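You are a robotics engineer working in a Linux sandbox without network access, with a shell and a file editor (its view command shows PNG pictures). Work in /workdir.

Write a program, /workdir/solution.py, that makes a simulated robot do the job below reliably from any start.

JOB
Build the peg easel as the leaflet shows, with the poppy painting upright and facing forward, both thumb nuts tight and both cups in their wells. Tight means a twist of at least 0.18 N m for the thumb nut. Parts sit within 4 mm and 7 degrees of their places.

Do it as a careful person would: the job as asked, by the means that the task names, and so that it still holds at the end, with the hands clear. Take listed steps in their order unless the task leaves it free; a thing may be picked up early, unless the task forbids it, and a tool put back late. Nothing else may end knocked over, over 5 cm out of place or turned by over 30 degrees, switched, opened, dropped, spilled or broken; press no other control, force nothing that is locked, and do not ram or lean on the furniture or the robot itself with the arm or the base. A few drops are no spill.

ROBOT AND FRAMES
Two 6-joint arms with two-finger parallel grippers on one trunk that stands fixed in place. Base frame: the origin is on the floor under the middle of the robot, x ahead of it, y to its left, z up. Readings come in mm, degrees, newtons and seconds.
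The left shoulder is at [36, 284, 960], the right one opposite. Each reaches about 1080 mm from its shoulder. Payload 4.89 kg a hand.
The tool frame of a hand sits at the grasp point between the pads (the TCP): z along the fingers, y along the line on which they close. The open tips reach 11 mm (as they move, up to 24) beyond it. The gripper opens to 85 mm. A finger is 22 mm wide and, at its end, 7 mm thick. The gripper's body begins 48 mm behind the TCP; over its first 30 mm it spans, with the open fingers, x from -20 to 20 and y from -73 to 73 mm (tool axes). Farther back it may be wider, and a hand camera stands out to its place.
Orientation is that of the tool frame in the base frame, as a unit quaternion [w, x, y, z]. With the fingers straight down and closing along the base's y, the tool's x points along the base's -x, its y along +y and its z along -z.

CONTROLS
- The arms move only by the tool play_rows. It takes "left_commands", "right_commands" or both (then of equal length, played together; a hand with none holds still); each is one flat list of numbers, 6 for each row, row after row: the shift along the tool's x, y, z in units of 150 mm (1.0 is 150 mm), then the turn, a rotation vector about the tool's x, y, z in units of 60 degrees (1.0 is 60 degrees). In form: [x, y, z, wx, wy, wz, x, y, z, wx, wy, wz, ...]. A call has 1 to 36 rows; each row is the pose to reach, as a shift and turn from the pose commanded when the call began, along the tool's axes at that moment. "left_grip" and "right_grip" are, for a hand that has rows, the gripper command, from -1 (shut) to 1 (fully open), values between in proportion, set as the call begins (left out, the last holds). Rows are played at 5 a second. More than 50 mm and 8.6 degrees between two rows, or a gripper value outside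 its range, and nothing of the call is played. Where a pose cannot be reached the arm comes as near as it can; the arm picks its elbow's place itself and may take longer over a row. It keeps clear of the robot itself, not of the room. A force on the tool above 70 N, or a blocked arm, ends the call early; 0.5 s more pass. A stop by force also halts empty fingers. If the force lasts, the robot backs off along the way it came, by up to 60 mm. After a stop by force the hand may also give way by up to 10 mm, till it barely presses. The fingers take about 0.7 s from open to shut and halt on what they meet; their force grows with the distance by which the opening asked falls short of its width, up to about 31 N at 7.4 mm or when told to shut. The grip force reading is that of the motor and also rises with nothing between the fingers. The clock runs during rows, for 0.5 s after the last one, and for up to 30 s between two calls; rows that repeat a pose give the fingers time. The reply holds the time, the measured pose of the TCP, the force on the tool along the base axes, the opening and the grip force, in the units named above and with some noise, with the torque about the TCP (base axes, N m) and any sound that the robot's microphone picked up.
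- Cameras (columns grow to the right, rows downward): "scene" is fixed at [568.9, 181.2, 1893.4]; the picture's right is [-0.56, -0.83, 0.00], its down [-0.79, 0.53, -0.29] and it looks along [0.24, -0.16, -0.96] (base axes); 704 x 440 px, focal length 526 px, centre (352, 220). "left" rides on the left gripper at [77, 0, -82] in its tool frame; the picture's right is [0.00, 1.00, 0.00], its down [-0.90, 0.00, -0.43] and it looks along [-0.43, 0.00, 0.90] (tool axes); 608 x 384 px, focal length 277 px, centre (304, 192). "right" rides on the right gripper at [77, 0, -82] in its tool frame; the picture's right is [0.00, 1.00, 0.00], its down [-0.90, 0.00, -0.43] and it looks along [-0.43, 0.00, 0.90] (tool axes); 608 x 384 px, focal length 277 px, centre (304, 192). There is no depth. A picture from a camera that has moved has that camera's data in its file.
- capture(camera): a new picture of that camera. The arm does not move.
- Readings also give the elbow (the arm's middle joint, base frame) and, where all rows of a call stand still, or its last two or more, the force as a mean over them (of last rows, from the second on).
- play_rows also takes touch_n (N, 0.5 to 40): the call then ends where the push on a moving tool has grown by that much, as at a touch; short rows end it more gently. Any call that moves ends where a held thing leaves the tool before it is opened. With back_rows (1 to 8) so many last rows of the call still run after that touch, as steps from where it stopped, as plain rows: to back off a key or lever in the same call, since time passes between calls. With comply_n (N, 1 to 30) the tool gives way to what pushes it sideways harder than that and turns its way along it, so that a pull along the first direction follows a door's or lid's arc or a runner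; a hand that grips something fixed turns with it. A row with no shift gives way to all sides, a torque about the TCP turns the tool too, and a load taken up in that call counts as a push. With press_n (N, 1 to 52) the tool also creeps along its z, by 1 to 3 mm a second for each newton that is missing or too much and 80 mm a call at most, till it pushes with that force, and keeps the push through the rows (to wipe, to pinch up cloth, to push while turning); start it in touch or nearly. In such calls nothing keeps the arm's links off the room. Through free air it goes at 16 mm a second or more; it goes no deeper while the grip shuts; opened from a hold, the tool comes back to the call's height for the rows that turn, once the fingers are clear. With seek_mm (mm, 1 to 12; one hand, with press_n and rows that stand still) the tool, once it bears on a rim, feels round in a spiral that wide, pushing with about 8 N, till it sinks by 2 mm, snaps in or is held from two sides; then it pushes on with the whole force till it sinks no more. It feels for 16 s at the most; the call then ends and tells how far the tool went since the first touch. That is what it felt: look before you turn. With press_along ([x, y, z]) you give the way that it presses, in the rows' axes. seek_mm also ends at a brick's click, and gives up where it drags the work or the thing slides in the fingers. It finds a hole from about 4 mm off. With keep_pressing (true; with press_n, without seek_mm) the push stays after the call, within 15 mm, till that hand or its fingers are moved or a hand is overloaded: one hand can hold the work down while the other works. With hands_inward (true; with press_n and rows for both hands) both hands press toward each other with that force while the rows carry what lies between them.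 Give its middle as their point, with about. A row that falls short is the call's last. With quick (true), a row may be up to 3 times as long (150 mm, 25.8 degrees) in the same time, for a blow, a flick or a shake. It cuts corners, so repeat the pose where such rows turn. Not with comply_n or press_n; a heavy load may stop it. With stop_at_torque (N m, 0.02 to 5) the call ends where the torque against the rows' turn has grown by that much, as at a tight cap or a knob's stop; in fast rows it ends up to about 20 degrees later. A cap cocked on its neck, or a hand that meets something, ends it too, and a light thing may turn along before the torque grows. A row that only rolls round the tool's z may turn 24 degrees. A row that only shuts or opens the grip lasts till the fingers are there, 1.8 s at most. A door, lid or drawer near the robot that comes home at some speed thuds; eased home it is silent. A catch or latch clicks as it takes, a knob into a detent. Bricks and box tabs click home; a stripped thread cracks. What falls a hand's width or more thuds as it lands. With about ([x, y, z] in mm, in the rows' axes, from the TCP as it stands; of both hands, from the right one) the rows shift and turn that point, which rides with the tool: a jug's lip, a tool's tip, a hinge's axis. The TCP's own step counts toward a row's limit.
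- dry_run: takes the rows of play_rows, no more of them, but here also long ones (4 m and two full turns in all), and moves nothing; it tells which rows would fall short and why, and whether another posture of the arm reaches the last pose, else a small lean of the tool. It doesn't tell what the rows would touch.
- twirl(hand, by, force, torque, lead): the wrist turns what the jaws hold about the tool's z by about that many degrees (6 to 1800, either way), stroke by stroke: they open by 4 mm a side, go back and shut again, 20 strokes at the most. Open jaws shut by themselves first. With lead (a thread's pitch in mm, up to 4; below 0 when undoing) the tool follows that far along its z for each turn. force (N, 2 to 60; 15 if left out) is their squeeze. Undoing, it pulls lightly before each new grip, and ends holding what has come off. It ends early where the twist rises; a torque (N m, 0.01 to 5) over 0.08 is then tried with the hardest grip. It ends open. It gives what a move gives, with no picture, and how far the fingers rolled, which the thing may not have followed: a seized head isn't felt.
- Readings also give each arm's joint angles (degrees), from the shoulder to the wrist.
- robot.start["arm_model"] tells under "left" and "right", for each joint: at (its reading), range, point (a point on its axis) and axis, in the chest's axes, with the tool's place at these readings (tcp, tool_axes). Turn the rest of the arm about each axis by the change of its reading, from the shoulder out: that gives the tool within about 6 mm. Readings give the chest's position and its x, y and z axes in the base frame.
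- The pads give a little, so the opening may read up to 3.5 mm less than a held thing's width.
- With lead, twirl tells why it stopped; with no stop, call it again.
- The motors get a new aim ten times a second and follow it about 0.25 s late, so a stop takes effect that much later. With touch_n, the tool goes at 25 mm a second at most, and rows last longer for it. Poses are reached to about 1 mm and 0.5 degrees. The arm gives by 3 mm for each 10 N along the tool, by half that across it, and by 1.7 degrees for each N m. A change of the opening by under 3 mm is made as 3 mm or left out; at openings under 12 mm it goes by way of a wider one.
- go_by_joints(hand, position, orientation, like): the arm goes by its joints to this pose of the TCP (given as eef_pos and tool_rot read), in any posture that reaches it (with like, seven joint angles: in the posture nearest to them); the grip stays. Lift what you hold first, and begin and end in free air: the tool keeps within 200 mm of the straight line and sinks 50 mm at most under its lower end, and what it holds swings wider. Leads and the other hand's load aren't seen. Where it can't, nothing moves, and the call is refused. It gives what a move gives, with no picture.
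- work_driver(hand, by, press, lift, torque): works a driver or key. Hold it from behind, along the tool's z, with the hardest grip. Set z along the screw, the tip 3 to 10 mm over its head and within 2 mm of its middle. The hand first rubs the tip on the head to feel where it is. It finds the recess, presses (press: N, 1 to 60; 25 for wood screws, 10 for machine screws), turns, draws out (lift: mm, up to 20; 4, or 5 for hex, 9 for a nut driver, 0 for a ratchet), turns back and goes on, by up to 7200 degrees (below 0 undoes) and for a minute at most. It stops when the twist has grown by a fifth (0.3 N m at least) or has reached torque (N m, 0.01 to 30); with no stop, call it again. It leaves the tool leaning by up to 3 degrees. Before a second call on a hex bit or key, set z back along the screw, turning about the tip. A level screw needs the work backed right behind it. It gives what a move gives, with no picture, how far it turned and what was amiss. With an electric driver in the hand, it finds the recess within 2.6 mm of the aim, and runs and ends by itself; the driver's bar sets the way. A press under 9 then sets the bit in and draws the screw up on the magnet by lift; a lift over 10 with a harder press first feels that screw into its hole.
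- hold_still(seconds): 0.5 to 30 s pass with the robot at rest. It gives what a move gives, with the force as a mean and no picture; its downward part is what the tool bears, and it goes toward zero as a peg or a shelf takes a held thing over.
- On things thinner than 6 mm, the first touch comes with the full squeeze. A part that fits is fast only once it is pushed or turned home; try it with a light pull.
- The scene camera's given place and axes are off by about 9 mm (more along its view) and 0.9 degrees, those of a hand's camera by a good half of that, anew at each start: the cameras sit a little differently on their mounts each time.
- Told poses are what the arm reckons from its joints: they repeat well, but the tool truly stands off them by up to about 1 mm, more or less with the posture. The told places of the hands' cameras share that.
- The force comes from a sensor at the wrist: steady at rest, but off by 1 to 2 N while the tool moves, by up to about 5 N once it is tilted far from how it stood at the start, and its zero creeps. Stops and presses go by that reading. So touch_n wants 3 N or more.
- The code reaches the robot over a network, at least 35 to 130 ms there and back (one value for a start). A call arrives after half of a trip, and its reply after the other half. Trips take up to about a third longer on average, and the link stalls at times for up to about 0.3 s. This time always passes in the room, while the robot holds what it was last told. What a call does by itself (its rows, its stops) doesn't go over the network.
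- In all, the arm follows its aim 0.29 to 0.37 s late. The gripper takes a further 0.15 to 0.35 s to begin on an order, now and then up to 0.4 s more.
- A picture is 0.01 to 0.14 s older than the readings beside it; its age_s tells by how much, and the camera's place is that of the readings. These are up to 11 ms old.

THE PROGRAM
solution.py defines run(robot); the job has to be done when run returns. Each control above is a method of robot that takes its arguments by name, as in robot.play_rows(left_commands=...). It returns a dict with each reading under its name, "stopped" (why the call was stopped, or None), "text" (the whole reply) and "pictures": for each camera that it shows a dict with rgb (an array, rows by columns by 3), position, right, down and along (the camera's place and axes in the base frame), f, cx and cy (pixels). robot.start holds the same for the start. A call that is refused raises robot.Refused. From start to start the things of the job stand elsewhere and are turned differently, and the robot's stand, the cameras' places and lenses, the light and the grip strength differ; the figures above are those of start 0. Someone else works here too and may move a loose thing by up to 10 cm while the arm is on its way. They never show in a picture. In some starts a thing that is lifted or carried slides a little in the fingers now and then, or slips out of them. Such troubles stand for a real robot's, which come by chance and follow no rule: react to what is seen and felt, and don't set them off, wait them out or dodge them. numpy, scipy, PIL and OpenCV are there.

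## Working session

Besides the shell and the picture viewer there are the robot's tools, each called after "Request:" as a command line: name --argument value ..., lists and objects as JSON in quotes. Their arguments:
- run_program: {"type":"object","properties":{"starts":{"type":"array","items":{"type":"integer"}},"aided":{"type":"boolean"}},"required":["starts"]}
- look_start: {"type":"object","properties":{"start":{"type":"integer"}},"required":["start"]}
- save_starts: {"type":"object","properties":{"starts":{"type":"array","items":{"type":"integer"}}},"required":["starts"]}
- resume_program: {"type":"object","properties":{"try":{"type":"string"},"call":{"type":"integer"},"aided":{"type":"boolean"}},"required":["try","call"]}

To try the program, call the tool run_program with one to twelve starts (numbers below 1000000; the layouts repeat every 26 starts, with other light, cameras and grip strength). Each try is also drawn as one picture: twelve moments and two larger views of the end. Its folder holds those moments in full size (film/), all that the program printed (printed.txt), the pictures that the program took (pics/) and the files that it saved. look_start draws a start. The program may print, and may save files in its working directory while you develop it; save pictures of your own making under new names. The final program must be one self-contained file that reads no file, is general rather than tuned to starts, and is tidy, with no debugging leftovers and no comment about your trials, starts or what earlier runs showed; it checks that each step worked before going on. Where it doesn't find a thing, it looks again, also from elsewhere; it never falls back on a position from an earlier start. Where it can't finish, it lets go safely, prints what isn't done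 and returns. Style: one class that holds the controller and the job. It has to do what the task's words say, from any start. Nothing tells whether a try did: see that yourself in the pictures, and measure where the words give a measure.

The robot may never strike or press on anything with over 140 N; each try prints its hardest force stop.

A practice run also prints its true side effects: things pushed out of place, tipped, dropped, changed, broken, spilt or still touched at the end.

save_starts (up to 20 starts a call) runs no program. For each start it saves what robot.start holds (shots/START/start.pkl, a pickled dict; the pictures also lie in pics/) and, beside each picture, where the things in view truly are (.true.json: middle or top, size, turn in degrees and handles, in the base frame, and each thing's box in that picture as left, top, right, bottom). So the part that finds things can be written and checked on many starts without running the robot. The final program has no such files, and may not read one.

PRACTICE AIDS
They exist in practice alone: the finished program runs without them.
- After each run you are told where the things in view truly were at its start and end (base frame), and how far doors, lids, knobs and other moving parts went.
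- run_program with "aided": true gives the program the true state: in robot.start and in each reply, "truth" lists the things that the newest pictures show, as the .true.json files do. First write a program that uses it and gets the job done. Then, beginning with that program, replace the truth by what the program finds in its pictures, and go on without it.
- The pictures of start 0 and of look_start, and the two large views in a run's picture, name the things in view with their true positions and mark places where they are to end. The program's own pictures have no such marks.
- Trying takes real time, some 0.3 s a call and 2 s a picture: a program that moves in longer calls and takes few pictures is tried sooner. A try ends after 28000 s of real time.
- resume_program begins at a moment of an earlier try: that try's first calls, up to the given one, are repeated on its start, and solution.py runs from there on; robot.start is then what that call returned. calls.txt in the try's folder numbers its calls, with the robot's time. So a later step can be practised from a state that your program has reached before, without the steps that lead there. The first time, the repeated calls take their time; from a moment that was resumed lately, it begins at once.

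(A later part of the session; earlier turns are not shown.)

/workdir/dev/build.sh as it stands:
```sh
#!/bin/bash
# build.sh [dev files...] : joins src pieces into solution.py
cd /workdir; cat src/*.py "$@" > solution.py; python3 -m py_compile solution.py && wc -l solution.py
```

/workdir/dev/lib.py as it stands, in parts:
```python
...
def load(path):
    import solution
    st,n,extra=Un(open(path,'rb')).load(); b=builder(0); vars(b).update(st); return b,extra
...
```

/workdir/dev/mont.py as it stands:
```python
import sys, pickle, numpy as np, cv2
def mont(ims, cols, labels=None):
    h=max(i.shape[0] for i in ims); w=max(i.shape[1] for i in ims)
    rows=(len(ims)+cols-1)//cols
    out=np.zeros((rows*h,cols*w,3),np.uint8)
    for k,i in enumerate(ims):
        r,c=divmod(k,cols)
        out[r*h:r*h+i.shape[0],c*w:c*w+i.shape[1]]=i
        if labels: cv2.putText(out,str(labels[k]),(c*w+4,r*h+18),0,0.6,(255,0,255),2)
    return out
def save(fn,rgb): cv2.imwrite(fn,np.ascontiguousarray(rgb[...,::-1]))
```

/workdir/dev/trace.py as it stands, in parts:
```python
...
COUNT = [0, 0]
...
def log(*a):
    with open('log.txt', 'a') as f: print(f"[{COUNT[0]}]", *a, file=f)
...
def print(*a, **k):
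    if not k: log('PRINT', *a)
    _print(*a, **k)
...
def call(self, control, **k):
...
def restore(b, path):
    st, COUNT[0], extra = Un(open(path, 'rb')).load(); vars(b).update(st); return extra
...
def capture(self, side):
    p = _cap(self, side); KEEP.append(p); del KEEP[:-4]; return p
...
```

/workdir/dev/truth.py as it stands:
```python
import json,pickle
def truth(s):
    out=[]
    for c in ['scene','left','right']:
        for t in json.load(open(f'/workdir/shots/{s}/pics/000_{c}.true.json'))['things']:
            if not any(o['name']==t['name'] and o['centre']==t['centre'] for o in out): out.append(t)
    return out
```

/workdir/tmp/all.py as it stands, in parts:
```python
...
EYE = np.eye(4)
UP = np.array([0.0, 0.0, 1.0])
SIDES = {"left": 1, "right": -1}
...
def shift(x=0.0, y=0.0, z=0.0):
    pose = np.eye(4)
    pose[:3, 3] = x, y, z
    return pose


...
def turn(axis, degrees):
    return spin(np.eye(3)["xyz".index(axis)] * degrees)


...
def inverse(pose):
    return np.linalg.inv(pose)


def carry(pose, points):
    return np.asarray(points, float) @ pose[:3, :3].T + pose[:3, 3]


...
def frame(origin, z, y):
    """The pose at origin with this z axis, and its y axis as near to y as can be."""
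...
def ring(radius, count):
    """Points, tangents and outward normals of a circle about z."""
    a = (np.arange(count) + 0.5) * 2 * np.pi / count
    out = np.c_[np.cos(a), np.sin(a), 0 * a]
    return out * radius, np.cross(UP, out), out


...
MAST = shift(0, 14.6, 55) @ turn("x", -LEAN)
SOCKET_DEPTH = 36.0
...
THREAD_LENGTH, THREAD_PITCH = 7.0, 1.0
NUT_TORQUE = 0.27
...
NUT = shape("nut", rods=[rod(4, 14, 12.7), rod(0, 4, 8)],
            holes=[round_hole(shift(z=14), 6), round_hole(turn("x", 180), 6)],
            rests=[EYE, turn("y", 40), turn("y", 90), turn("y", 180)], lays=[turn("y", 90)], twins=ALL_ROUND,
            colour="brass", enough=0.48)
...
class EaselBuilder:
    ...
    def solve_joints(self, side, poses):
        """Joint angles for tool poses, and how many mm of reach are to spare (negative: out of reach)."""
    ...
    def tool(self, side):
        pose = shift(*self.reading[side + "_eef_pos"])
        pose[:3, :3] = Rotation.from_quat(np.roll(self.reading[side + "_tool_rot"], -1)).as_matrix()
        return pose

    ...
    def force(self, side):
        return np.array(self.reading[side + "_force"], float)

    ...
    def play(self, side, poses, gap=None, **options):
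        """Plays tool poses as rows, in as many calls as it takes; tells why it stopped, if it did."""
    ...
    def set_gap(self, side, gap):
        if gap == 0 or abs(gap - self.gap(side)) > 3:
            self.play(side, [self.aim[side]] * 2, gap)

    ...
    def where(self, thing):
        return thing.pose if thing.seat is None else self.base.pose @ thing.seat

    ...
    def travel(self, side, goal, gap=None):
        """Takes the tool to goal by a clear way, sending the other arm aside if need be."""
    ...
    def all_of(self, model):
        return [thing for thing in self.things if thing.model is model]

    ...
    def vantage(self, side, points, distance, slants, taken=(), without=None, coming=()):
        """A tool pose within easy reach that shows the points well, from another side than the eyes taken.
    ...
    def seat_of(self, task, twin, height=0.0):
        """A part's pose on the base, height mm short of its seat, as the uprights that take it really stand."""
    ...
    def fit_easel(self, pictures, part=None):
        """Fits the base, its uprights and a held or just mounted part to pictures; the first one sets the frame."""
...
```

```bash
cd /workdir; ls tmp | grep -v '^f[0-9]' | grep -v fake_ | tail -n +30 | tr '\n' ' '; ls runs/002_start1/pics | head -40 | tr '\n' ' '; ls runs/002_start1; cat src/40_find.py
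```

```text
fit_paint2.png fit_peg.png fit_small.png fit_up_foot.png fit_up_stud.png fit_up_top.png m.png o prof t.py v.png w1.pkl w12.pkl w4.pkl w6.pkl w7.pkl w9.pkl 000_left.json 000_left.png 000_right.json 000_right.png 000_scene.json 000_scene.png pics
    # ------------------------------------------------------------ finding things

    def new_thing(self, model, pose):
        return Record(model=model, pose=pose, grip=None, seat=None)

    def all_of(self, model):
        return [thing for thing in self.things if thing.model is model]

    def middle(self, thing):
        return carry(self.where(thing), thing.model.middle)

    def from_above(self, picture, name, grid, height):
        """A layer of a picture as seen from straight above at this height, and how well it is seen."""
        lens = self.lens(picture)
        points = np.dstack([*grid, np.full(grid[0].shape, height)])
        pixels, depth = project(picture, lens, points)
        size = np.array(picture.rgb.shape[1::-1])
        u, v = np.int32(np.clip(pixels, 0, size - 1)).transpose(2, 0, 1)
        known = (depth > 30) & ((pixels > 2) & (pixels < size - 3)).all(-1) & (self.layer(picture, "fingers")[v, u] == 0)
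        weight = known * np.clip((lens[2, 3] - height) / length(points - lens[:3, 3]) - 0.45, 0, 0.4)
        return sample(cv2.GaussianBlur(self.layer(picture, name), (0, 0), 0.8), pixels), np.float32(weight)

    def grid(self, window, cell):
        (x0, y0), (x1, y1) = window
        return np.meshgrid(np.arange(x0, x1, cell), np.arange(y0, y1, cell), indexing="ij")

    def slopes_from_above(self, pictures, colour, grid, height):
        """The mean direction of the edges at a height; doubled angles for colours of no fixed contrast."""
        total, weights = 0, 0.15
        for picture in pictures:
            image, weight = self.from_above(picture, colour, grid, height)
            slope = np.gradient(cv2.GaussianBlur(image, (0, 0), 0.7))
            slope = slope[0] + 1j * slope[1]
            if colour == "metal":
                slope = np.gradient(slope)
                slope = 4 * (1j * slope[1] + slope[0]) * -1
                slope = slope * (cv2.Laplacian(cv2.GaussianBlur(image, (0, 0), 1.0), cv2.CV_32F) < 0)
            slope /= np.abs(slope) + 10
            total = total + {"metal": slope, "canvas": slope ** 2}.get(colour, -slope) * weight
            weights = weights + weight
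        return np.complex64(total / weights)

    def outline_guesses(self, model, rest, pictures, window, count):
        """Poses at which a model's outline from above suits the pictures."""
        cell = 2.0 if model.round else 3.0
        pad = int(model.radius / cell) + 3
        grid = self.grid(np.array(window) + [[-pad * cell], [pad * cell]], cell)
        points, _, out, kinds = outline(model, carry(inverse(rest), [0, 0, 9000]), 1e5)
        points, out = carry(rest, points), unit(out @ rest[:3, :3].T * [1, 1, 0])
        keep = (kinds > 0) & (length(out) > 0.5) & (points[:, 2] > 3)
        keep &= (kinds == 2) | (np.arange(len(kinds)) % 3 == 0) | model.round
        if model is CUP and (kinds == 2).any():
            keep = kinds == 2
        spots, normals = (a[keep, 0] + 1j * a[keep, 1] for a in (points, out))
        floor = self.table.height + (0 if model is BASE or model is BOARD else 4)
        levels = floor + 8 * np.round(points[keep, 2] / 8 + 0.01)
        slopes = {level: self.slopes_from_above(pictures, model.colour, grid, level) for level in set(levels)}
        rows, columns = np.array(grid[0].shape) - 2 * pad
        power = 2 if model.colour in ("metal", "canvas") else 1
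        found = []
        for yaw in range(0, 360, 3 if not model.round else 360 if abs(rest[2, 2]) > 0.99 else 15):
            rotation = np.exp(1j * np.radians(yaw))
            score = np.zeros((rows, columns), np.complex64)
            for spot, normal, level in zip(spots * rotation / cell, (normals * rotation) ** -power, levels):
                i, j = round(spot.real) + pad, round(spot.imag) + pad
                score += slopes[level][i:i + rows, j:j + columns] * np.complex64(normal)
            score = np.ascontiguousarray(score.real)
            cells = np.argwhere(score >= cv2.dilate(score, np.ones((7, 7), np.uint8)))
            for i, j in cells[np.argsort(-score[tuple(cells.T)])[:4 * count]]:
                found.append((score[i, j], grid[0][i + pad, j + pad], grid[1][i + pad, j + pad], yaw))
        chosen = []
        for _, x, y, yaw in sorted(found, reverse=True)[:60 * count]:
            pose = shift(x, y, floor) @ turn("z", yaw) @ rest
            same = [c for c in chosen if length(carry(c, model.middle) - carry(pose, model.middle)) < 15]
            if len(chosen) < count and len(same) < 3 and all(apart(pose, c)[1] > 50 for c in same):
                if not self.crowded(self.new_thing(model, pose)):
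                    chosen.append(pose)
        return chosen

    def rays(self, pictures, thing):
        """For each picture, its eye, points around a thing and how much of the thing's colour shows there."""
        model = thing.model
        disc = np.indices((27, 27, 1)).reshape(3, -1).T / 13 - [1, 1, 0]
        disc = disc[length(disc) <= 1] * (model.radius + 5)
        rays = []
        for picture in pictures:
            lens, middle = self.lens(picture), carry(self.pose_in(picture, thing), model.middle)
            points = carry(frame(middle, middle - lens[:3, 3], lens[:3, 1]), disc)
            points = points[self.in_sight(picture, points, thing, border=1)]
            if len(points) > 40 and length(middle - lens[:3, 3]) < 460:
                tints = sample(self.layer(picture, model.colour), project(picture, lens, points[None])[0])[0]
                rays.append((picture, lens[:3, 3], points, np.clip(tints, 0, 1)))
        return rays

    def overlap(self, rays, thing):
        """How well a thing's silhouettes and its colour cover each other, from 0 to 1."""
        eyes, ends, tints = [np.zeros((0, 3))], [np.zeros((0, 3))], [[]]
        for picture, eye, points, tint in rays:
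            back = inverse(self.pose_in(picture, thing))
            eyes.append(np.tile(carry(back, eye), (len(points), 1)))
            ends.append(carry(back, 2 * points - eye))
            tints.append(tint)
        eyes, ends, tints = (np.concatenate(part) for part in (eyes, ends, tints))
        covered = np.any([hidden(ends, eyes, place, half + 0.5, True) for place, half in thing.model.rods], axis=0)
        return (covered * tints).sum() / (np.maximum(covered, tints).sum() + 10)

    def spot_guesses(self, model, pictures, window, count):
        """Poses at which a small coloured part covers spots of its colour."""
        grid, votes = self.grid(window, 3.0), []
        heights = self.table.height + np.array([12, 33])
        for height in heights:
            views = [self.from_above(picture, model.colour, grid, height) for picture in pictures]
            vote = sum(image * weight for image, weight in views) / (0.2 + sum(weight for _, weight in views))
            votes.append(cv2.GaussianBlur(vote, (0, 0), 1.8))
        score = np.max(votes, axis=0)
        cells = np.argwhere((score >= cv2.dilate(score, np.ones((15, 15), np.uint8))) & (score > 0.06))
        axes = [turn("z", a) @ turn("y", b) for b, step in ((0, 360), (180, 360), (90, 20), (45, 30), (135, 45))
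                for a in range(0, 360, step)]
        heart = np.average([place[:3, 3] for place, _ in model.rods], 0, [h[0] ** 1.3 * h[2] for _, h in model.rods])
        poses = []
        for i, j in cells[np.argsort(-score[tuple(cells.T)])[:count]]:
            centre = np.array([grid[0][i, j], grid[1][i, j], heights[np.argmax([vote[i, j] for vote in votes])]])
            for _ in range(3):
                lines = [(tint @ points / tint.sum(), eye, tint.sum()) for _, eye, points, tint
                         in self.rays(pictures, self.new_thing(model, shift(*centre - model.middle))) if tint.sum() > 5]
                across = [weight * (np.eye(3) - np.outer(*[unit(spot - eye)] * 2)) for spot, eye, weight in lines]
                centre = centre + np.linalg.solve(sum(across) + np.eye(3), sum(
                    (a @ (line[0] - centre) for a, line in zip(across, lines)), np.zeros(3)))
            rays = self.rays(pictures, self.new_thing(model, shift(*centre - model.middle)))
            tries = [self.new_thing(model, shift(*centre) @ axis @ shift(*-heart)) for axis in axes]
            for thing in sorted(tries, key=lambda t: -self.overlap(rays, t))[:4]:
                best = self.overlap(rays, thing)
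                for size in np.linspace(1, 0.2, 60 if best > 0.3 else 0):
                    step = twist(self.random.normal(size=6) * size * [1.5, 1.5, 1.5, 8, 8, 0])
                    other = self.new_thing(model, thing.pose @ shift(*model.middle) @ step @ shift(*-model.middle))
                    share = self.overlap(rays, other)
                    if share > best:
                        best, thing = share, other
                if best > 0.3:
                    poses.append(thing.pose)
        return poses

    def crowded(self, thing):
        """Whether a thing would lie inside another one."""
        points = carry(thing.pose, 0.8 * thing.model.cloud + 0.2 * thing.model.middle)
        others = [t for t in self.things if t is not thing and (t.model is BOARD) == (thing.model is BOARD)]
        if any(t.model is thing.model and length(self.middle(t) - self.middle(thing)) < 13 for t in others):
            return True
        depth = np.min([distances(points, self.where(t) @ place, half, is_rod)
                        for t in others for place, half, is_rod in t.model.solids] + [np.ones(len(points))], axis=0)
        return (depth < 0).mean() > 0.3 or depth.min() < -6

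    def colours_at(self, pictures, thing, points):
        """The colours of those points of a thing that the pictures show."""
        colours = [np.zeros((0, 3))]
        for picture in pictures:
            pose, lens = self.pose_in(picture, thing), self.lens(picture)
            world = carry(pose, points)
            seen = self.in_sight(picture, world, thing)
            seen &= ~np.any([hidden(points, carry(inverse(pose), lens[:3, 3]), *s) for s in thing.model.solids], axis=0)
            if seen.any():
                colours.append(sample(self.layer(picture, "colours"), project(picture, lens, world[None, seen])[0])[0])
        return np.vstack(colours)

    def likeness(self, pictures, thing):
        """How well the pictures bear out a thing's pose, from 0 to 1, by its edges and its colours."""
        model = thing.model
        share = self.agreement(pictures, thing)[0]
        if model is PAINTING:
            meadow, sky = ([[x, -8, z] for x in range(-75, 76, 15) for z in zs] for zs in ((25, 35), (90, 110)))
            meadow, sky = (self.colours_at(pictures, thing, np.array(p, float)) @ w
                           for p, w in ((meadow, [0, 1, -1.35]), (sky, [-1.04, 0, 1])))
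            return share * (1 + (np.r_[meadow, sky] > 0).sum()) / (1 + len(meadow) + len(sky))
        if model is CUP:
            r, g, b = self.colours_at(pictures, thing, ring(10, 8)[0] + 30 * UP).T + 4
            return share * min(((r < 1.3 * b).sum() + 0.5) / (0.6 * len(r) + 1), 1)
        if model.round:
            return 0.4 * share + 0.6 * self.overlap(self.rays(pictures, thing), thing)
        return share

    def settle(self, pictures, thing, rough=False):
        """Fits the pose of a thing that rests somewhere, and tells its likeness."""
        lean = 20 if thing.model.round else 0.05 if thing.model is BASE or thing.model is BOARD else 3
        rise = 0.5 if thing.model is BASE or thing.model is BOARD else 4
        self.fit(pictures, [self.freedom(thing, [6, 6, rise, lean, lean, max(lean, 4)])],
                 (5, 4, 3, 2, 1.5) if rough else (3, 2, 1.5), slack=5 if rough else 0)
        return self.likeness(pictures, thing)

    def search(self, model, pictures, window, rests, count=5):
        """Candidates for things of a model, with their likeness, the best first."""
        if model.colour in ("red", "brass"):
            poses = self.spot_guesses(model, pictures, window, count)
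        else:
            poses = [pose for rest in rests for pose in self.outline_guesses(model, rest, pictures, window, count)]
        things = [self.new_thing(model, pose) for pose in poses]
        found = [(self.settle(pictures, thing, rough=model.colour not in ("red", "brass")), thing) for thing in things]
        lowest = [carry(thing.pose, model.cloud)[:, 2].min() - self.table.height for _, thing in found]
        return sorted((f for f, low in zip(found, lowest) if low > -4), key=lambda f: -f[0])
```

```bash
cd /workdir; ls runs/002_start1/pics runs/004_start0/pics runs/005_start0/pics | tr '\n' ' ' | cut -c1-1500; python3 - <<'E'
import cv2
im=cv2.imread('/workdir/start0/pics/000_scene.png'); print(im.shape)
E
```

```text
runs/002_start1/pics: 000_left.json 000_left.png 000_right.json 000_right.png 000_scene.json 000_scene.png  runs/004_start0/pics: 000_left.json 000_left.png 000_right.json 000_right.png 000_scene.json 000_scene.png 003_left.json 003_left.png 006_left.json 006_left.png 008_left.json 008_left.png 010_left.json 010_left.png 012_left.json 012_left.png 014_left.json 014_left.png 017_left.json 017_left.png 019_left.json 019_left.png 021_left.json 021_left.png 023_left.json 023_left.png 024_scene.json 024_scene.png  runs/005_start0/pics: 000_left.json 000_left.png 000_right.json 000_right.png 000_scene.json 000_scene.png 004_left.json 004_left.png 010_left.json 010_left.png 016_left.json 016_left.png 022_left.json 022_left.png 028_left.json 028_left.png 034_left.json 034_left.png 040_left.json 040_left.png 046_left.json 046_left.png 052_left.json 052_left.png 058_left.json 058_left.png 063_left.json 063_left.png 069_left.json 069_left.png 075_right.json 075_right.png 081_right.json 081_right.png 087_right.json 087_right.png 093_right.json 093_right.png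 099_right.json 099_right.png 104_right.json 104_right.png 105_scene.json 105_scene.png 
(440, 704, 3)
```

```bash
cd /workdir; python3 - <<'E'
import cv2, numpy as np
ims=[cv2.imread(f'/workdir/runs/004_start0/pics/{n:03d}_left.png') for n in (3,6,8,10,12,14)]
cv2.imwrite('tmp/a.png', np.vstack([np.hstack(ims[:2]),np.hstack(ims[2:4]),np.hstack(ims[4:6])]))
E
```

```text
(no output)
```

View /workdir/tmp/a.png

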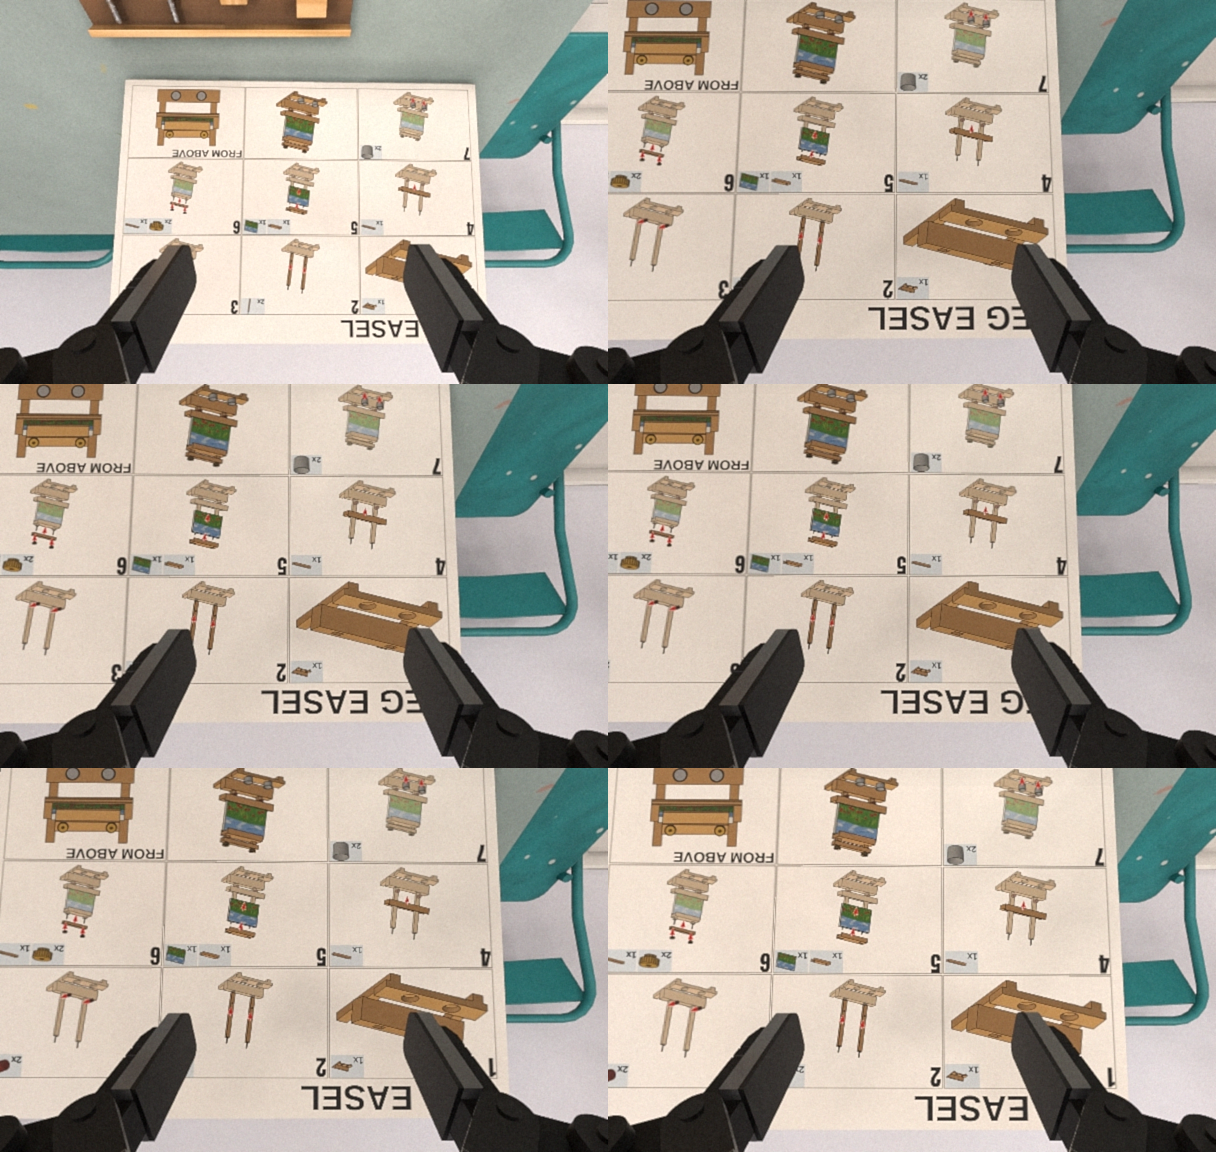

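```bash
cd /workdir; cat > dev/tx.py <<'E'

def wake(robot, path):
    b = EaselBuilder(robot); reading = b.reading; restore(b, path); b.reading = reading; b.doubt = 0
    b.aim = {s: b.tool(s) for s in SIDES}
    return b
def truths(b):
    T = {}
    for t in b.reading.get('truth', []): T.setdefault(t['name'], []).append(t)
    return T
def probe(b, side, tag=''):
    p = b.capture(side); b.fit_easel([p]) if 0 else 0
    T = truths(b); out = []
    M = inverse(b.base.pose @ MAST @ shift(z=-SOCKET_DEPTH))
    for n in ('easel peg', 'easel upright', 'canvas ledge', 'easel base', 'thumb nut'):
        for t in sorted(T.get(n, []), key=lambda t: t['centre'][1]):
            c = carry(M, t['centre'])
            if abs(c[0]) < 100: out.append(f"{n.split()[-1][:3]} {c.round(1)} {t['yaw']:.0f}/{t['tilt']}")
    log('PROBE', tag, ' | '.join(out)); return p
E
cat > dev/t1.py <<'E'

def run(robot):
    b = wake(robot, '/workdir/runs/017_start0/c0555_install.pkl'); COUNT[0] = 602
    task = b.tasks[8]; nut = min(b.all_of(NUT), key=lambda t: t.pose[0, 3]); nut.meant = task.seat; nut.seat = b.seat_of(task, EYE, 7); task.part = nut
    log({k: v for k, v in robot.start.items() if k not in ('pictures', 'truth', 'arm_model')})
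    rolls = [b.aim['left'] @ turn('z', r) for r in range(0, 360, 30)]
    pts = np.vstack([carry(b.where(t.part), ring(3, 6)[0] - 23 * UP) for t in b.tasks[2:4]])
    pose = b.vantage('right', pts, 170, (70, 85), coming=rolls)
    b.travel('right', pose, gap=85)
    probe(b, 'right', 'start')
    for k in range(8):
        r = b.call('twirl', hand='left', by=150, force=15, torque=NUT_TORQUE, lead=THREAD_PITCH)
        if k == 0: log(r['text'])
        log(b.reading['left_joint angles'], b.reading['t'])
        probe(b, 'right', k)
E
dev/build.sh dev/trace.py dev/tx.py dev/t1.py; sed -n '598,606p' runs/017_start0/calls.txt | cut -c1-200
```

```text
2151 solution.py
598 1069.0 s play_rows
599 1069.0 s capture
600 1069.1 s capture
601 1070.7 s play_rows
602 1071.7 s play_rows
603 1136.7 s twirl
604 1200.7 s twirl
605 1237.3 s twirl
606 1250.1 s twirl
```

Request:
resume_program --try "017_start0" --call 602 --aided true

```text
start 0: the program ran to its end; ended at 1234 s after 20 calls; force stops 0; side effects: none; picture: runs/018_start0/film.png
truly, at the start (base frame, mm): easel base middle [813.0, -14.0, 770.0], turned 0.0 degrees; easel upright middle [863.0, 205.0, 754.0], turned -90.0 degrees; easel peg middle [776.0, 379.0, 762.0], turned 1.0 degrees; dipper cup middle [703.0, 284.0, 759.0], turned 102.0 degrees; easel upright middle [863.0, 149.0, 754.0], turned -90.0 degrees; easel peg middle [819.0, 416.0, 748.0], turned 96.0 degrees; dipper cup middle [699.0, -348.0, 759.0], turned 149.0 degrees; canvas ledge middle [861.0, -203.0, 760.0], turned -1.0 degrees; poppy field painting middle [857.0, -387.0, 811.0], turned 179.0 degrees; top canvas holder middle [904.0, -294.0, 757.0], turned -1.0 degrees; head rail middle [900.0, 265.0, 754.0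], turned 0.0 degrees; thumb nut middle [947.0, 404.0, 747.0], turned 102.0 degrees; thumb nut middle [882.0, 384.0, 747.0], turned 45.0 degrees; upright parts board middle [860.0, 245.0, 758.0], turned -90.0 degrees; ledge parts board middle [859.0, -292.0, 753.0], turned -91.0 degrees
truly, at the end (base frame, mm): easel base middle [778.0, -8.0, 770.0], turned 90.0 degrees; easel upright middle [742.0, 53.0, 892.0], turned 90.0 degrees; easel peg middle [768.0, 52.0, 816.0], turned 118.0 degrees; dipper cup middle [703.0, 284.0, 759.0], turned 102.0 degrees; easel upright middle [742.0, -67.0, 892.0], turned 90.0 degrees; easel peg middle [768.0, -67.0, 816.0], turned -118.0 degrees; dipper cup middle [699.0, -348.0, 759.0], turned 149.0 degrees; canvas ledge middle [764.0, -7.0, 838.0], turned 90.0 degrees; poppy field painting middle [755.0, -7.0, 908.0], turned 90.0 degrees; top canvas holder middle [735.0, -6.0, 973.0], turned 90.0 degrees; head rail middle [717.0, -6.0, 1002.0], turned -90.0 degrees; thumb nut middle [947.0, 404.0, 747.0], turned 102.0 degrees; upright parts board middle [860.0, 245.0, 758.0], turned -90.0 degrees; ledge parts board middle [859.0, -292.0, 753.0], turned -91.0 degrees
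```

```bash
cd /workdir; cut -c1-420 runs/018_start0/log.txt; ls runs/018_start0/pics | tail -22 | tr '\n' ' '
```

```text
[602] {'stopped': None, 'text': "t: 1071.7\nleft_eef_pos: [708.5, -67.6, 1043.8]\nleft_tool_rot: [0.11, 0.705, 0.699, 0.05]\nleft_force: [0.0, -0.9, 2.7]\nleft_torque: [0.2, 0.17, 0.02]\nleft_finger_gap: 25.1\nleft_gripper_force: 30.7\nleft_joint angles: [28.0, 37.2, 0.0, 59.1, 110.1, 91.8, -62.7]\nleft_elbow: [284.0, 293.0, 1298.0]\nright_eef_pos: [749.2, -160.5, 1046.4]\nright_tool_rot: [0.083, -0.266, 0.731, 0.623
[606] PROBE start peg [-60.5  -4.7  55.7] -122/82 | peg [59.5 -4.3 55.8] 121/82 | upr [-60.6   0.8 135.6] 90/12 | upr [ 59.4   1.2 135.7] 90/12 | led [-0.5 -9.3 78.3] 90/12 | bas [-0.5 -8.9  8.8] 90/0 | nut [-60.6   2.  269.8] -45/12
[607]     l twirl {'hand': 'left', 'by': 150, 'force': 15, 'torque': 0.27, 'lead': 1.0} pos [ 709.2  -67.7 1043. ] F [ 1.  -0.8  0.5] T [0.15 0.13 0.03] gap 38.3  {'fingers rolled': 150.0, 'strokes': 3}
[607] t: 1097.4
left_eef_pos: [709.2, -67.7, 1043.0]
left_tool_rot: [0.091, 0.862, 0.494, 0.077]
left_force: [1.0, -0.8, 0.5]
left_mean force: [0.73, -0.71, 0.43]
left_torque: [0.15, 0.13, 0.03]
left_finger_gap: 38.3
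left_gripper_force: 0.0
left_joint angles: [28.0, 37.5, 0.0, 58.8, 109.8, 91.9, -92.7]
left_elbow: [285.1, 293.0, 1296.9]
right_eef_pos: [687.0, -8.5, 870.9]
right_tool_rot: [0.496, 0.001, 0.869, -0.003]
right_force: [0.3, -1.7, -0.1]
right_mean force: [0.36, -1.65, -0.16]
right_torque: [0.16, 0.05, 0.17]
right_finger_gap: 85.1
right_gripper_force: 0.0
right_joint angles: [31.4, 47.4, 0.0, 101.5, 204.1, 116.9, 17.2]
right_elbow: [323.1, -250.8, 1248.2]
chest position: [-0.2, -0.2, 959.9]
chest axes: [[1.0, 0.0, 0.0], [0.0, 1.0, 0.0], [0.0, 0.0, 1.0]]
fingers rolled: 150.0
strokes: 3
[607] [28.0, 37.5, 0.0, 58.8, 109.8, 91.9, -92.7] 1097.4
[608] PROBE 0 peg [-60.5  -4.9  56.7] -122/82 | peg [59.5 -5.5 56.6] 120/82 | upr [-60.6   0.8 135.6] 90/12 | upr [ 59.4   1.2 135.7] 90/12 | led [-0.5 -9.3 78.3] 90/12 | bas [-0.5 -8.9  8.8] 90/0 | nut [-60.6   1.  269.6] 165/12
[609]     l twirl {'hand': 'left', 'by': 150, 'force': 15, 'torque': 0.27, 'lead': 1.0} pos [ 709.7  -66.4 1042.5] F [ 1.  -1.3  0.9] T [0.22 0.17 0.03] gap 38.3  {'fingers rolled': 150.0, 'strokes': 2}
[609] [28.0, 37.7, 0.0, 58.3, 109.1, 92.3, -122.8] 1113.7
[610] PROBE 1 peg [-59.5  -5.9  56.5] -121/82 | peg [59.5 -5.5 56.6] 119/82 | upr [-60.6   0.8 135.6] 90/12 | upr [ 59.4   1.2 135.7] 90/12 | led [ 0.5 -9.3 78.3] 90/12 | bas [-0.5 -8.9  8.8] 90/0 | nut [-59.6   1.2 268.6] 15/12
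[611]     l twirl {'hand': 'left', 'by': 150, 'force': 15, 'torque': 0.27, 'lead': 1.0} pos [ 710.   -66.3 1042.3] F [ 1.1 -1.1  0.6] T [0.21 0.17 0.02] gap 38.3  {'fingers rolled': 150.0, 'strokes': 2}
[611] [28.0, 37.8, 0.0, 58.0, 108.7, 92.4, -152.7] 1129.4
[612] PROBE 2 peg [-59.5  -5.9  56.5] -121/82 | peg [59.5 -6.5 56.4] 119/82 | upr [-60.6   0.8 135.6] 90/12 | upr [ 59.4   1.2 135.7] 90/12 | led [ 0.5 -9.3 78.3] 90/12 | bas [-0.5 -8.9  8.8] 90/0 | nut [-59.6   1.2 268.6] -134/12
[613]     l twirl {'hand': 'left', 'by': 150, 'force': 15, 'torque': 0.27, 'lead': 1.0} pos [ 709.9  -65.6 1042.4] F [ 0.8 -1.1  0.6] T [0.18 0.13 0.04] gap 38.3  {'fingers rolled': 150.0, 'strokes': 3}
[613] [28.1, 37.9, 0.0, 57.8, 108.3, 92.6, -123.0] 1153.7
[614] PROBE 3 peg [-59.5  -6.9  56.3] -121/82 | peg [59.5 -6.5 56.4] 119/82 | upr [-59.6   0.8 135.6] 90/12 | upr [ 59.4   1.2 135.7] 90/12 | led [ 0.5 -9.3 78.3] 90/12 | bas [-0.5 -8.9  8.8] 90/0 | nut [-59.6   1.4 267.6] 75/12
[615]     l twirl {'hand': 'left', 'by': 150, 'force': 15, 'torque': 0.27, 'lead': 1.0} pos [ 709.6  -64.9 1041.6] F [ 1.2 -0.8  0.4] T [0.16 0.16 0.03] gap 38.3  {'fingers rolled': 150.0, 'strokes': 2}
[615] [28.2, 38.0, 0.0, 57.7, 108.2, 93.3, -152.4] 1169.3
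[616] PROBE 4 peg [-59.5  -6.9  56.3] -120/82 | peg [59.5 -7.5 56.2] 119/82 | upr [-59.6   0.8 135.6] 90/12 | upr [ 59.4   1.2 135.7] 90/12 | led [ 0.5 -9.3 78.3] 90/12 | bas [-0.5 -8.9  8.8] 90/0 | nut [-58.6   1.4 267.6] -75/12
[617]     l twirl {'hand': 'left', 'by': 150, 'force': 15, 'torque': 0.27, 'lead': 1.0} pos [ 710.   -65.  1041.3] F [ 0.7 -1.1  0.4] T [0.18 0.08 0.02] gap 38.3  {'fingers rolled': 150.0, 'strokes': 3}
[617] [28.2, 38.3, 0.0, 57.1, 107.5, 93.3, -122.4] 1193.2
[618] PROBE 5 peg [-59.5  -7.8  56.1] -120/82 | peg [59.5 -7.5 56.2] 118/82 | upr [-59.6   0.8 135.6] 90/12 | upr [ 59.4   1.2 135.7] 90/12 | led [ 0.5 -9.3 78.3] 90/12 | bas [-0.5 -8.9  8.8] 90/0 | nut [-58.6   1.4 267.6] 135/12
[619]     l twirl {'hand': 'left', 'by': 150, 'force': 15, 'torque': 0.27, 'lead': 1.0} pos [ 710.3  -64.7 1040.9] F [ 0.8 -1.4  0.3] T [0.21 0.1  0.05] gap 38.3  {'fingers rolled': 150.0, 'strokes': 2}
[619] [28.2, 38.6, 0.0, 56.6, 106.8, 93.5, -152.2] 1209.0
[620] PROBE 6 peg [-59.5  -7.8  56.1] -119/82 | peg [59.5 -8.5 56. ] 118/82 | upr [-59.6   0.8 135.6] 90/12 | upr [ 59.4   1.2 135.7] 90/12 | led [ 0.5 -9.3 78.3] 90/12 | bas [-0.5 -8.9  8.8] 90/0 | nut [-58.6   1.6 266.7] -15/12
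[621]     l twirl {'hand': 'left', 'by': 150, 'force': 15, 'torque': 0.27, 'lead': 1.0} pos [ 710.1  -64.9 1040.9] F [ 1.1 -0.7  0.4] T [0.14 0.15 0.03] gap 38.3  {'fingers rolled': 150.0, 'strokes': 3}
[621] [28.2, 38.8, 0.0, 56.1, 106.1, 93.4, -121.8] 1233.5
[622] PROBE 7 peg [-59.5  -8.8  55.9] -118/83 | peg [59.5 -8.5 56. ] 118/82 | upr [-59.6   0.8 135.6] 90/12 | upr [ 60.4   1.2 135.7] 90/12 | led [ 0.5 -9.3 78.3] 90/12 | bas [-0.5 -8.9  8.8] 90/0 | nut [-57.6   1.6 266.7] -163/12
661_right.json 661_right.png 663_right.json 663_right.png 665_right.json 665_right.png 668_right.json 668_right.png 670_right.json 670_right.png 672_right.json 672_right.png 675_right.json 675_right.png 677_right.json 677_right.png 679_right.json 679_right.png 
```

```bash
cd /workdir; cat >> dev/tx.py <<'E'
def prep():
    pass
E
cat > dev/t1.py <<'E'

def run(robot):
    b = wake(robot, '/workdir/runs/017_start0/c0555_install.pkl'); COUNT[0] = 602
    task = b.tasks[8]; nut = min(b.all_of(NUT), key=lambda t: t.pose[0, 3]); nut.meant = task.seat; nut.seat = b.seat_of(task, EYE, 7); task.part = nut
    rolls = [b.aim['left'] @ turn('z', r) for r in range(0, 360, 30)]
    pts = np.vstack([carry(b.where(t.part), ring(3, 6)[0] - 23 * UP) for t in b.tasks[2:4]])
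    pose = b.vantage('right', pts, 170, (70, 85), coming=rolls)
    b.travel('right', pose, gap=85)
    probe(b, 'right', 'start')
    for k in range(3):
        b.call('hold_still', seconds=30); probe(b, 'right', f'hold {b.reading["t"]} {b.force("left")}')
    b.set_gap('left', 36)
    for k in range(3):
        b.call('hold_still', seconds=30); probe(b, 'right', f'open {b.reading["t"]} {b.force("left")}')
    for k in range(3):
        for j in range(6):
            b.set_gap('left', 0); b.set_gap('left', 36)
        probe(b, 'right', f'open/shut {b.reading["t"]} {b.force("left")}')
    for k in range(3):
        for j in range(4):
            a = b.aim['left']; b.play('left', [a @ turn('z', r) for r in (20, 40, 60, 80, 60, 40, 20, 0, -20, -40, -60, -80, -60, -40, -20, 0) * 2])
        probe(b, 'right', f'roll open {b.reading["t"]} {b.force("left")}')
E
dev/build.sh dev/trace.py dev/tx.py dev/t1.py
```

```text
2160 solution.py
```

Request:
resume_program --try "017_start0" --call 602 --aided true

```text
start 0: the program ran to its end; ended at 1405 s after 71 calls; force stops 0; side effects: none; picture: runs/019_start0/film.png
truly, at the start (base frame, mm): easel base middle [813.0, -14.0, 770.0], turned 0.0 degrees; easel upright middle [863.0, 205.0, 754.0], turned -90.0 degrees; easel peg middle [776.0, 379.0, 762.0], turned 1.0 degrees; dipper cup middle [703.0, 284.0, 759.0], turned 102.0 degrees; easel upright middle [863.0, 149.0, 754.0], turned -90.0 degrees; easel peg middle [819.0, 416.0, 748.0], turned 96.0 degrees; dipper cup middle [699.0, -348.0, 759.0], turned 149.0 degrees; canvas ledge middle [861.0, -203.0, 760.0], turned -1.0 degrees; poppy field painting middle [857.0, -387.0, 811.0], turned 179.0 degrees; top canvas holder middle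 [904.0, -294.0, 757.0], turned -1.0 degrees; head rail middle [900.0, 265.0, 754.0], turned 0.0 degrees; thumb nut middle [947.0, 404.0, 747.0], turned 102.0 degrees; thumb nut middle [882.0, 384.0, 747.0], turned 45.0 degrees; upright parts board middle [860.0, 245.0, 758.0], turned -90.0 degrees; ledge parts board middle [859.0, -292.0, 753.0], turned -91.0 degrees
truly, at the end (base frame, mm): easel base middle [778.0, -8.0, 770.0], turned 90.0 degrees; easel upright middle [742.0, 52.0, 892.0], turned 90.0 degrees; easel peg middle [769.0, 51.0, 816.0], turned 118.0 degrees; dipper cup middle [703.0, 284.0, 759.0], turned 102.0 degrees; easel upright middle [741.0, -68.0, 892.0], turned 90.0 degrees; easel peg middle [769.0, -68.0, 816.0], turned -118.0 degrees; dipper cup middle [699.0, -348.0, 759.0], turned 149.0 degrees; canvas ledge middle [764.0, -8.0, 837.0], turned 90.0 degrees; poppy field painting middle [755.0, -8.0, 908.0], turned 90.0 degrees; top canvas holder middle [735.0, -8.0, 972.0], turned 90.0 degrees; head rail middle [716.0, -7.0, 1002.0], turned -90.0 degrees; thumb nut middle [947.0, 404.0, 747.0], turned 102.0 degrees; thumb nut middle [713.0, -68.0, 1023.0], turned -45.0 degrees; upright parts board middle [860.0, 245.0, 758.0], turned -90.0 degrees; ledge parts board middle [859.0, -292.0, 753.0], turned -91.0 degrees
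```

```bash
cd /workdir; grep PROBE runs/019_start0/log.txt | cut -c1-420
```

```text
[606] PROBE start peg [-60.5  -4.7  55.7] -122/82 | peg [59.5 -4.3 55.8] 121/82 | upr [-60.6   0.8 135.6] 90/12 | upr [ 59.4   1.2 135.7] 90/12 | led [-0.5 -9.3 78.3] 90/12 | bas [-0.5 -8.9  8.8] 90/0 | nut [-60.6   2.  269.8] -45/12
[608] PROBE hold 1111.3 [ 0.2 -0.8  3.2] peg [-60.5  -5.9  56.5] -121/82 | peg [59.5 -6.5 56.4] 120/82 | upr [-60.6   0.8 135.6] 90/12 | upr [ 59.4   1.2 135.7] 90/12 | led [-0.5 -9.3 78.3] 90/12 | bas [-0.5 -8.9  8.8] 90/0 | nut [-60.6   2.  269.8] -45/12
[610] PROBE hold 1141.9 [ 0.2 -0.8  3.4] peg [-60.5  -7.8  56.1] -120/82 | peg [58.5 -7.5 56.2] 119/82 | upr [-60.6   0.8 135.6] 90/12 | upr [ 59.4   1.2 135.7] 90/12 | led [-0.5 -9.3 78.3] 90/12 | bas [-0.5 -8.9  8.8] 90/0 | nut [-60.6   2.  269.8] -45/12
[612] PROBE hold 1172.6 [ 0.3 -1.1  3.3] peg [-60.5  -8.8  55.9] -119/82 | peg [58.5 -8.5 56. ] 118/82 | upr [-60.6   0.8 135.6] 90/12 | upr [ 59.4   1.2 135.7] 90/12 | led [-0.5 -9.3 78.3] 90/12 | bas [-0.5 -8.9  8.8] 90/0 | nut [-60.6   2.  269.8] -45/12
[615] PROBE open 1204.7 [ 1.  -1.1  0.4] peg [-60.5  -8.8  55.9] -118/82 | peg [58.5 -8.5 56. ] 118/82 | upr [-60.6   0.8 135.6] 90/12 | upr [ 59.4   1.2 135.7] 90/12 | led [-0.5 -9.3 78.3] 90/12 | bas [-0.5 -8.9  8.8] 90/0 | nut [-61.6   1.  269.6] -45/12
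[617] PROBE open 1235.3 [ 1.2 -1.2  1. ] peg [-60.5  -8.8  55.9] -118/82 | peg [58.5 -8.5 56. ] 118/82 | upr [-60.6   0.8 135.6] 90/12 | upr [ 59.4   1.2 135.7] 90/12 | led [-0.5 -9.3 78.3] 90/12 | bas [-0.5 -8.9  8.8] 90/0 | nut [-61.6   1.  269.6] -45/12
[619] PROBE open 1265.9 [ 1.2 -1.2  0.9] peg [-60.5  -8.8  55.9] -118/82 | peg [58.5 -8.5 56. ] 118/82 | upr [-60.6   0.8 135.6] 90/12 | upr [ 59.4   1.2 135.7] 90/12 | led [-0.5 -9.3 78.3] 90/12 | bas [-0.5 -8.9  8.8] 90/0 | nut [-61.6   1.  269.6] -45/12
[632] PROBE open/shut 1283.6 [ 0.8 -1.3  0.8] peg [-60.5  -8.8  55.9] -118/82 | peg [58.5 -9.4 55.7] 118/82 | upr [-60.6   0.8 135.6] 90/12 | upr [ 59.4   1.2 135.7] 90/12 | led [-0.5 -9.3 78.3] 90/12 | bas [-0.5 -8.9  8.8] 90/0 | nut [-60.6   1.  269.6] -45/12
[645] PROBE open/shut 1302.1 [ 0.8 -1.1  0.7] peg [-60.5  -8.8  55.9] -118/82 | peg [58.5 -9.4 55.7] 117/83 | upr [-60.6   0.8 135.6] 90/12 | upr [ 59.4   1.2 135.7] 90/12 | led [-0.5 -9.1 77.3] 90/12 | bas [-0.5 -8.9  8.8] 90/0 | nut [-60.6   2.  269.8] -45/12
[658] PROBE open/shut 1319.8 [ 0.7 -1.4  0.8] peg [-60.5  -9.8  55.7] -118/82 | peg [58.5 -9.4 55.7] 118/82 | upr [-60.6   1.8 135.8] 90/12 | upr [ 59.4   1.2 135.7] 90/12 | led [-0.5 -9.1 77.3] 90/12 | bas [-0.5 -8.9  8.8] 90/0 | nut [-60.6   2.  269.8] -45/12
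[663] PROBE roll open 1348.2 [ 0.8 -1.2  0.6] peg [-60.5  -9.8  55.7] -118/82 | peg [58.5 -9.4 55.7] 118/82 | upr [-60.6   1.8 135.8] 90/12 | upr [ 59.4   1.2 135.7] 90/12 | led [-0.5 -9.1 77.3] 90/12 | bas [-0.5 -8.9  8.8] 90/0 | nut [-60.6   2.  269.8] -45/12
[668] PROBE roll open 1376.4 [ 1.  -1.1  0.6] peg [-60.5  -9.8  55.7] -118/82 | peg [58.5 -9.4 55.7] 118/82 | upr [-60.6   1.8 135.8] 90/12 | upr [ 59.4   1.2 135.7] 90/12 | led [-0.5 -9.1 77.3] 90/12 | bas [-0.5 -8.9  8.8] 90/0 | nut [-60.6   2.  269.8] -45/12
[673] PROBE roll open 1404.8 [ 0.8 -0.9  0.8] peg [-60.5  -9.8  55.7] -118/82 | peg [58.5 -9.4 55.7] 118/82 | upr [-60.6   1.8 135.8] 90/12 | upr [ 59.4   1.2 135.7] 90/12 | led [-0.5 -9.1 77.3] 90/12 | bas [-0.5 -8.9  8.8] 90/0 | nut [-60.6   2.  269.8] -45/12
```

```bash
cd /workdir; export OMP_NUM_THREADS=1 OPENBLAS_NUM_THREADS=1; cat > tmp/a.py <<'E'
exec(open('/workdir/dev/lib.py').read())
b,_=load('/workdir/runs/017_start0/c0555_install.pkl')
print(b.links['left'])
F=MAST@shift(z=-SOCKET_DEPTH)
for near in (610,660,710):
  base=shift(near+118,0,740)@turn('z',90)
  for side in SIDES:
    for x in (-60,0,60):
      out=[]
      for tilt in (0,6,12,20,30):
        for az in (0,):
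          # tool z along -mast y, tilted down by tilt, closing along mast x
          T=base@F@shift(x,9,51)@turn('z',az)@turn('x',tilt)@frame([0,0,0],[0,-1,0],[1,0,0])@shift(z=-24)
          for roll in (0,180):
            j,sp=b.solve_joints(side,T@turn('z',roll))
            if (T@turn('z',roll))[2,0]>0: out.append(f"{tilt}:{sp:.0f} {j.round().astype(int)}")
      print(near,side,x,*out,sep=' | ')
E
python3 tmp/a.py
```

```text
namespace(root=array([ 59.8, 419.8, 959.9]), upper=np.float64(424.96716550386617), fore=np.float64(392.0333865415959), offset=np.float64(-133.97761000000003), wrist=np.float64(100.01251328966026), hand=np.float64(242.03001481179086), limits=array([[-170.,  170.],
       [ -95.,  112.],
       [   2.,  164.],
       [ -66.,  273.],
       [-170.,  170.],
       [-175.,  175.]]))
610 | left | -60 | 0:119 [ 39  86  64 254 128 170] | 6:-99 [ 39  81  70 249 129 175] | 12:-99 [  39   77   76  243  129 -180] | 20:-99 [  39   71   82  233  129 -174] | 30:227 [  38   64   88  220  126 -166]
610 | left | 0 | 0:163 [ 34  82  74 261 123 172] | 6:-99 [ 34  78  80 256 124 176] | 12:-99 [  34   74   85  249  124 -180] | 20:-99 [  34   69   91  240  124 -175] | 30:269 [  34   62   96  227  122 -168]
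610 | left | 60 | 0:-99 [ 29  80  83 267 118 174] | 6:-99 [ 29  76  88 262 119 177] | 12:-99 [  29   73   93  256  119 -180] | 20:-99 [  29   67   99  247  118 -176] | 30:309 [  28   60  104  233  117 -171]
610 | right | -60 | 0:-99 [ 29  80  83 267 118 174] | 6:-99 [ 29  77  88 262 119 177] | 12:-99 [ 29  73  93 256 119 180] | 20:-99 [  29   67   99  246  118 -176] | 30:309 [  28   60  104  233  117 -171]
610 | right | 0 | 0:162 [ 34  82  74 261 123 172] | 6:-99 [ 34  78  80 256 124 176] | 12:-99 [ 34  74  85 249 124 180] | 20:-99 [  34   69   91  240  124 -175] | 30:269 [  34   62   96  227  122 -168]
610 | right | 60 | 0:119 [ 39  86  64 254 128 170] | 6:-99 [ 39  81  70 249 129 175] | 12:-99 [ 39  77  76 243 129 180] | 20:-99 [  39   71   82  233  129 -174] | 30:226 [  38   64   88  220  126 -166]
660 | left | -60 | 0:90 [ 36  88  55 248 125 171] | 6:-99 [ 36  84  62 244 126 176] | 12:-99 [  36   79   68  238  126 -180] | 20:-99 [  36   73   75  229  126 -174] | 30:193 [  36   67   81  216  124 -167]
660 | left | 0 | 0:-99 [ 31  85  67 255 121 173] | 6:-99 [ 32  80  73 250 121 176] | 12:-99 [  32   76   78  244  122 -180] | 20:-99 [  32   71   84  235  121 -175] | 30:234 [  31   64   90  223  119 -169]
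660 | left | 60 | 0:-99 [ 26  82  76 261 115 174] | 6:-99 [ 26  78  81 256 116 177] | 12:-99 [  26   74   86  250  116 -180] | 20:-99 [  26   69   92  241  116 -176] | 30:271 [  26   62   97  229  114 -172]
660 | right | -60 | 0:-99 [ 26  82  76 261 115 174] | 6:-99 [ 26  78  81 256 116 177] | 12:-99 [ 26  74  86 250 116 180] | 20:-99 [  26   69   92  241  116 -176] | 30:271 [  26   62   97  229  114 -172]
660 | right | 0 | 0:-99 [ 31  85  67 255 121 173] | 6:-99 [ 32  80  73 250 121 176] | 12:-99 [ 32  76  78 244 122 180] | 20:-99 [  32   71   84  235  121 -175] | 30:234 [  31   64   90  223  119 -169]
660 | right | 60 | 0:90 [ 36  88  55 248 125 171] | 6:-99 [ 36  84  62 243 126 176] | 12:-99 [ 36  79  68 238 126 180] | 20:-99 [  36   73   75  229  126 -174] | 30:193 [  36   67   81  216  124 -167]
710 | left | -60 | 0:59 [ 34  92  45 241 123 172] | 6:-99 [ 34  87  53 237 124 176] | 12:-99 [  34   82   60  232  124 -180] | 20:-99 [  34   76   67  224  123 -175] | 30:158 [  33   69   73  212  121 -169]
710 | left | 0 | 0:-99 [ 29  88  58 249 118 173] | 6:-99 [ 29  83  64 244 119 177] | 12:-99 [  29   79   70  239  119 -180] | 20:-99 [  29   73   76  230  119 -176] | 30:196 [  29   66   82  218  117 -170]
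710 | left | 60 | 0:-99 [ 24  85  67 255 113 175] | 6:-99 [ 24  80  73 250 114 177] | 12:-99 [  24   76   78  245  114 -180] | 20:-99 [  24   71   84  236  114 -176] | 30:232 [  24   64   89  224  112 -172]
710 | right | -60 | 0:-99 [ 24  85  67 255 113 175] | 6:-99 [ 24  80  73 250 114 177] | 12:-99 [ 24  76  78 245 114 180] | 20:-99 [  24   71   84  236  114 -176] | 30:232 [  24   64   89  224  112 -172]
710 | right | 0 | 0:-99 [ 29  88  58 249 118 173] | 6:-99 [ 29  83  64 244 119 177] | 12:-99 [ 29  79  70 239 119 180] | 20:-99 [  29   73   76  230  119 -176] | 30:196 [  29   66   82  218  117 -170]
710 | right | 60 | 0:59 [ 34  92  45 241 123 172] | 6:-99 [ 34  87  53 237 124 176] | 12:-99 [ 34  82  60 232 124 180] | 20:-99 [  34   76   67  224  123 -175] | 30:158 [  33   70   73  211  121 -169]
```

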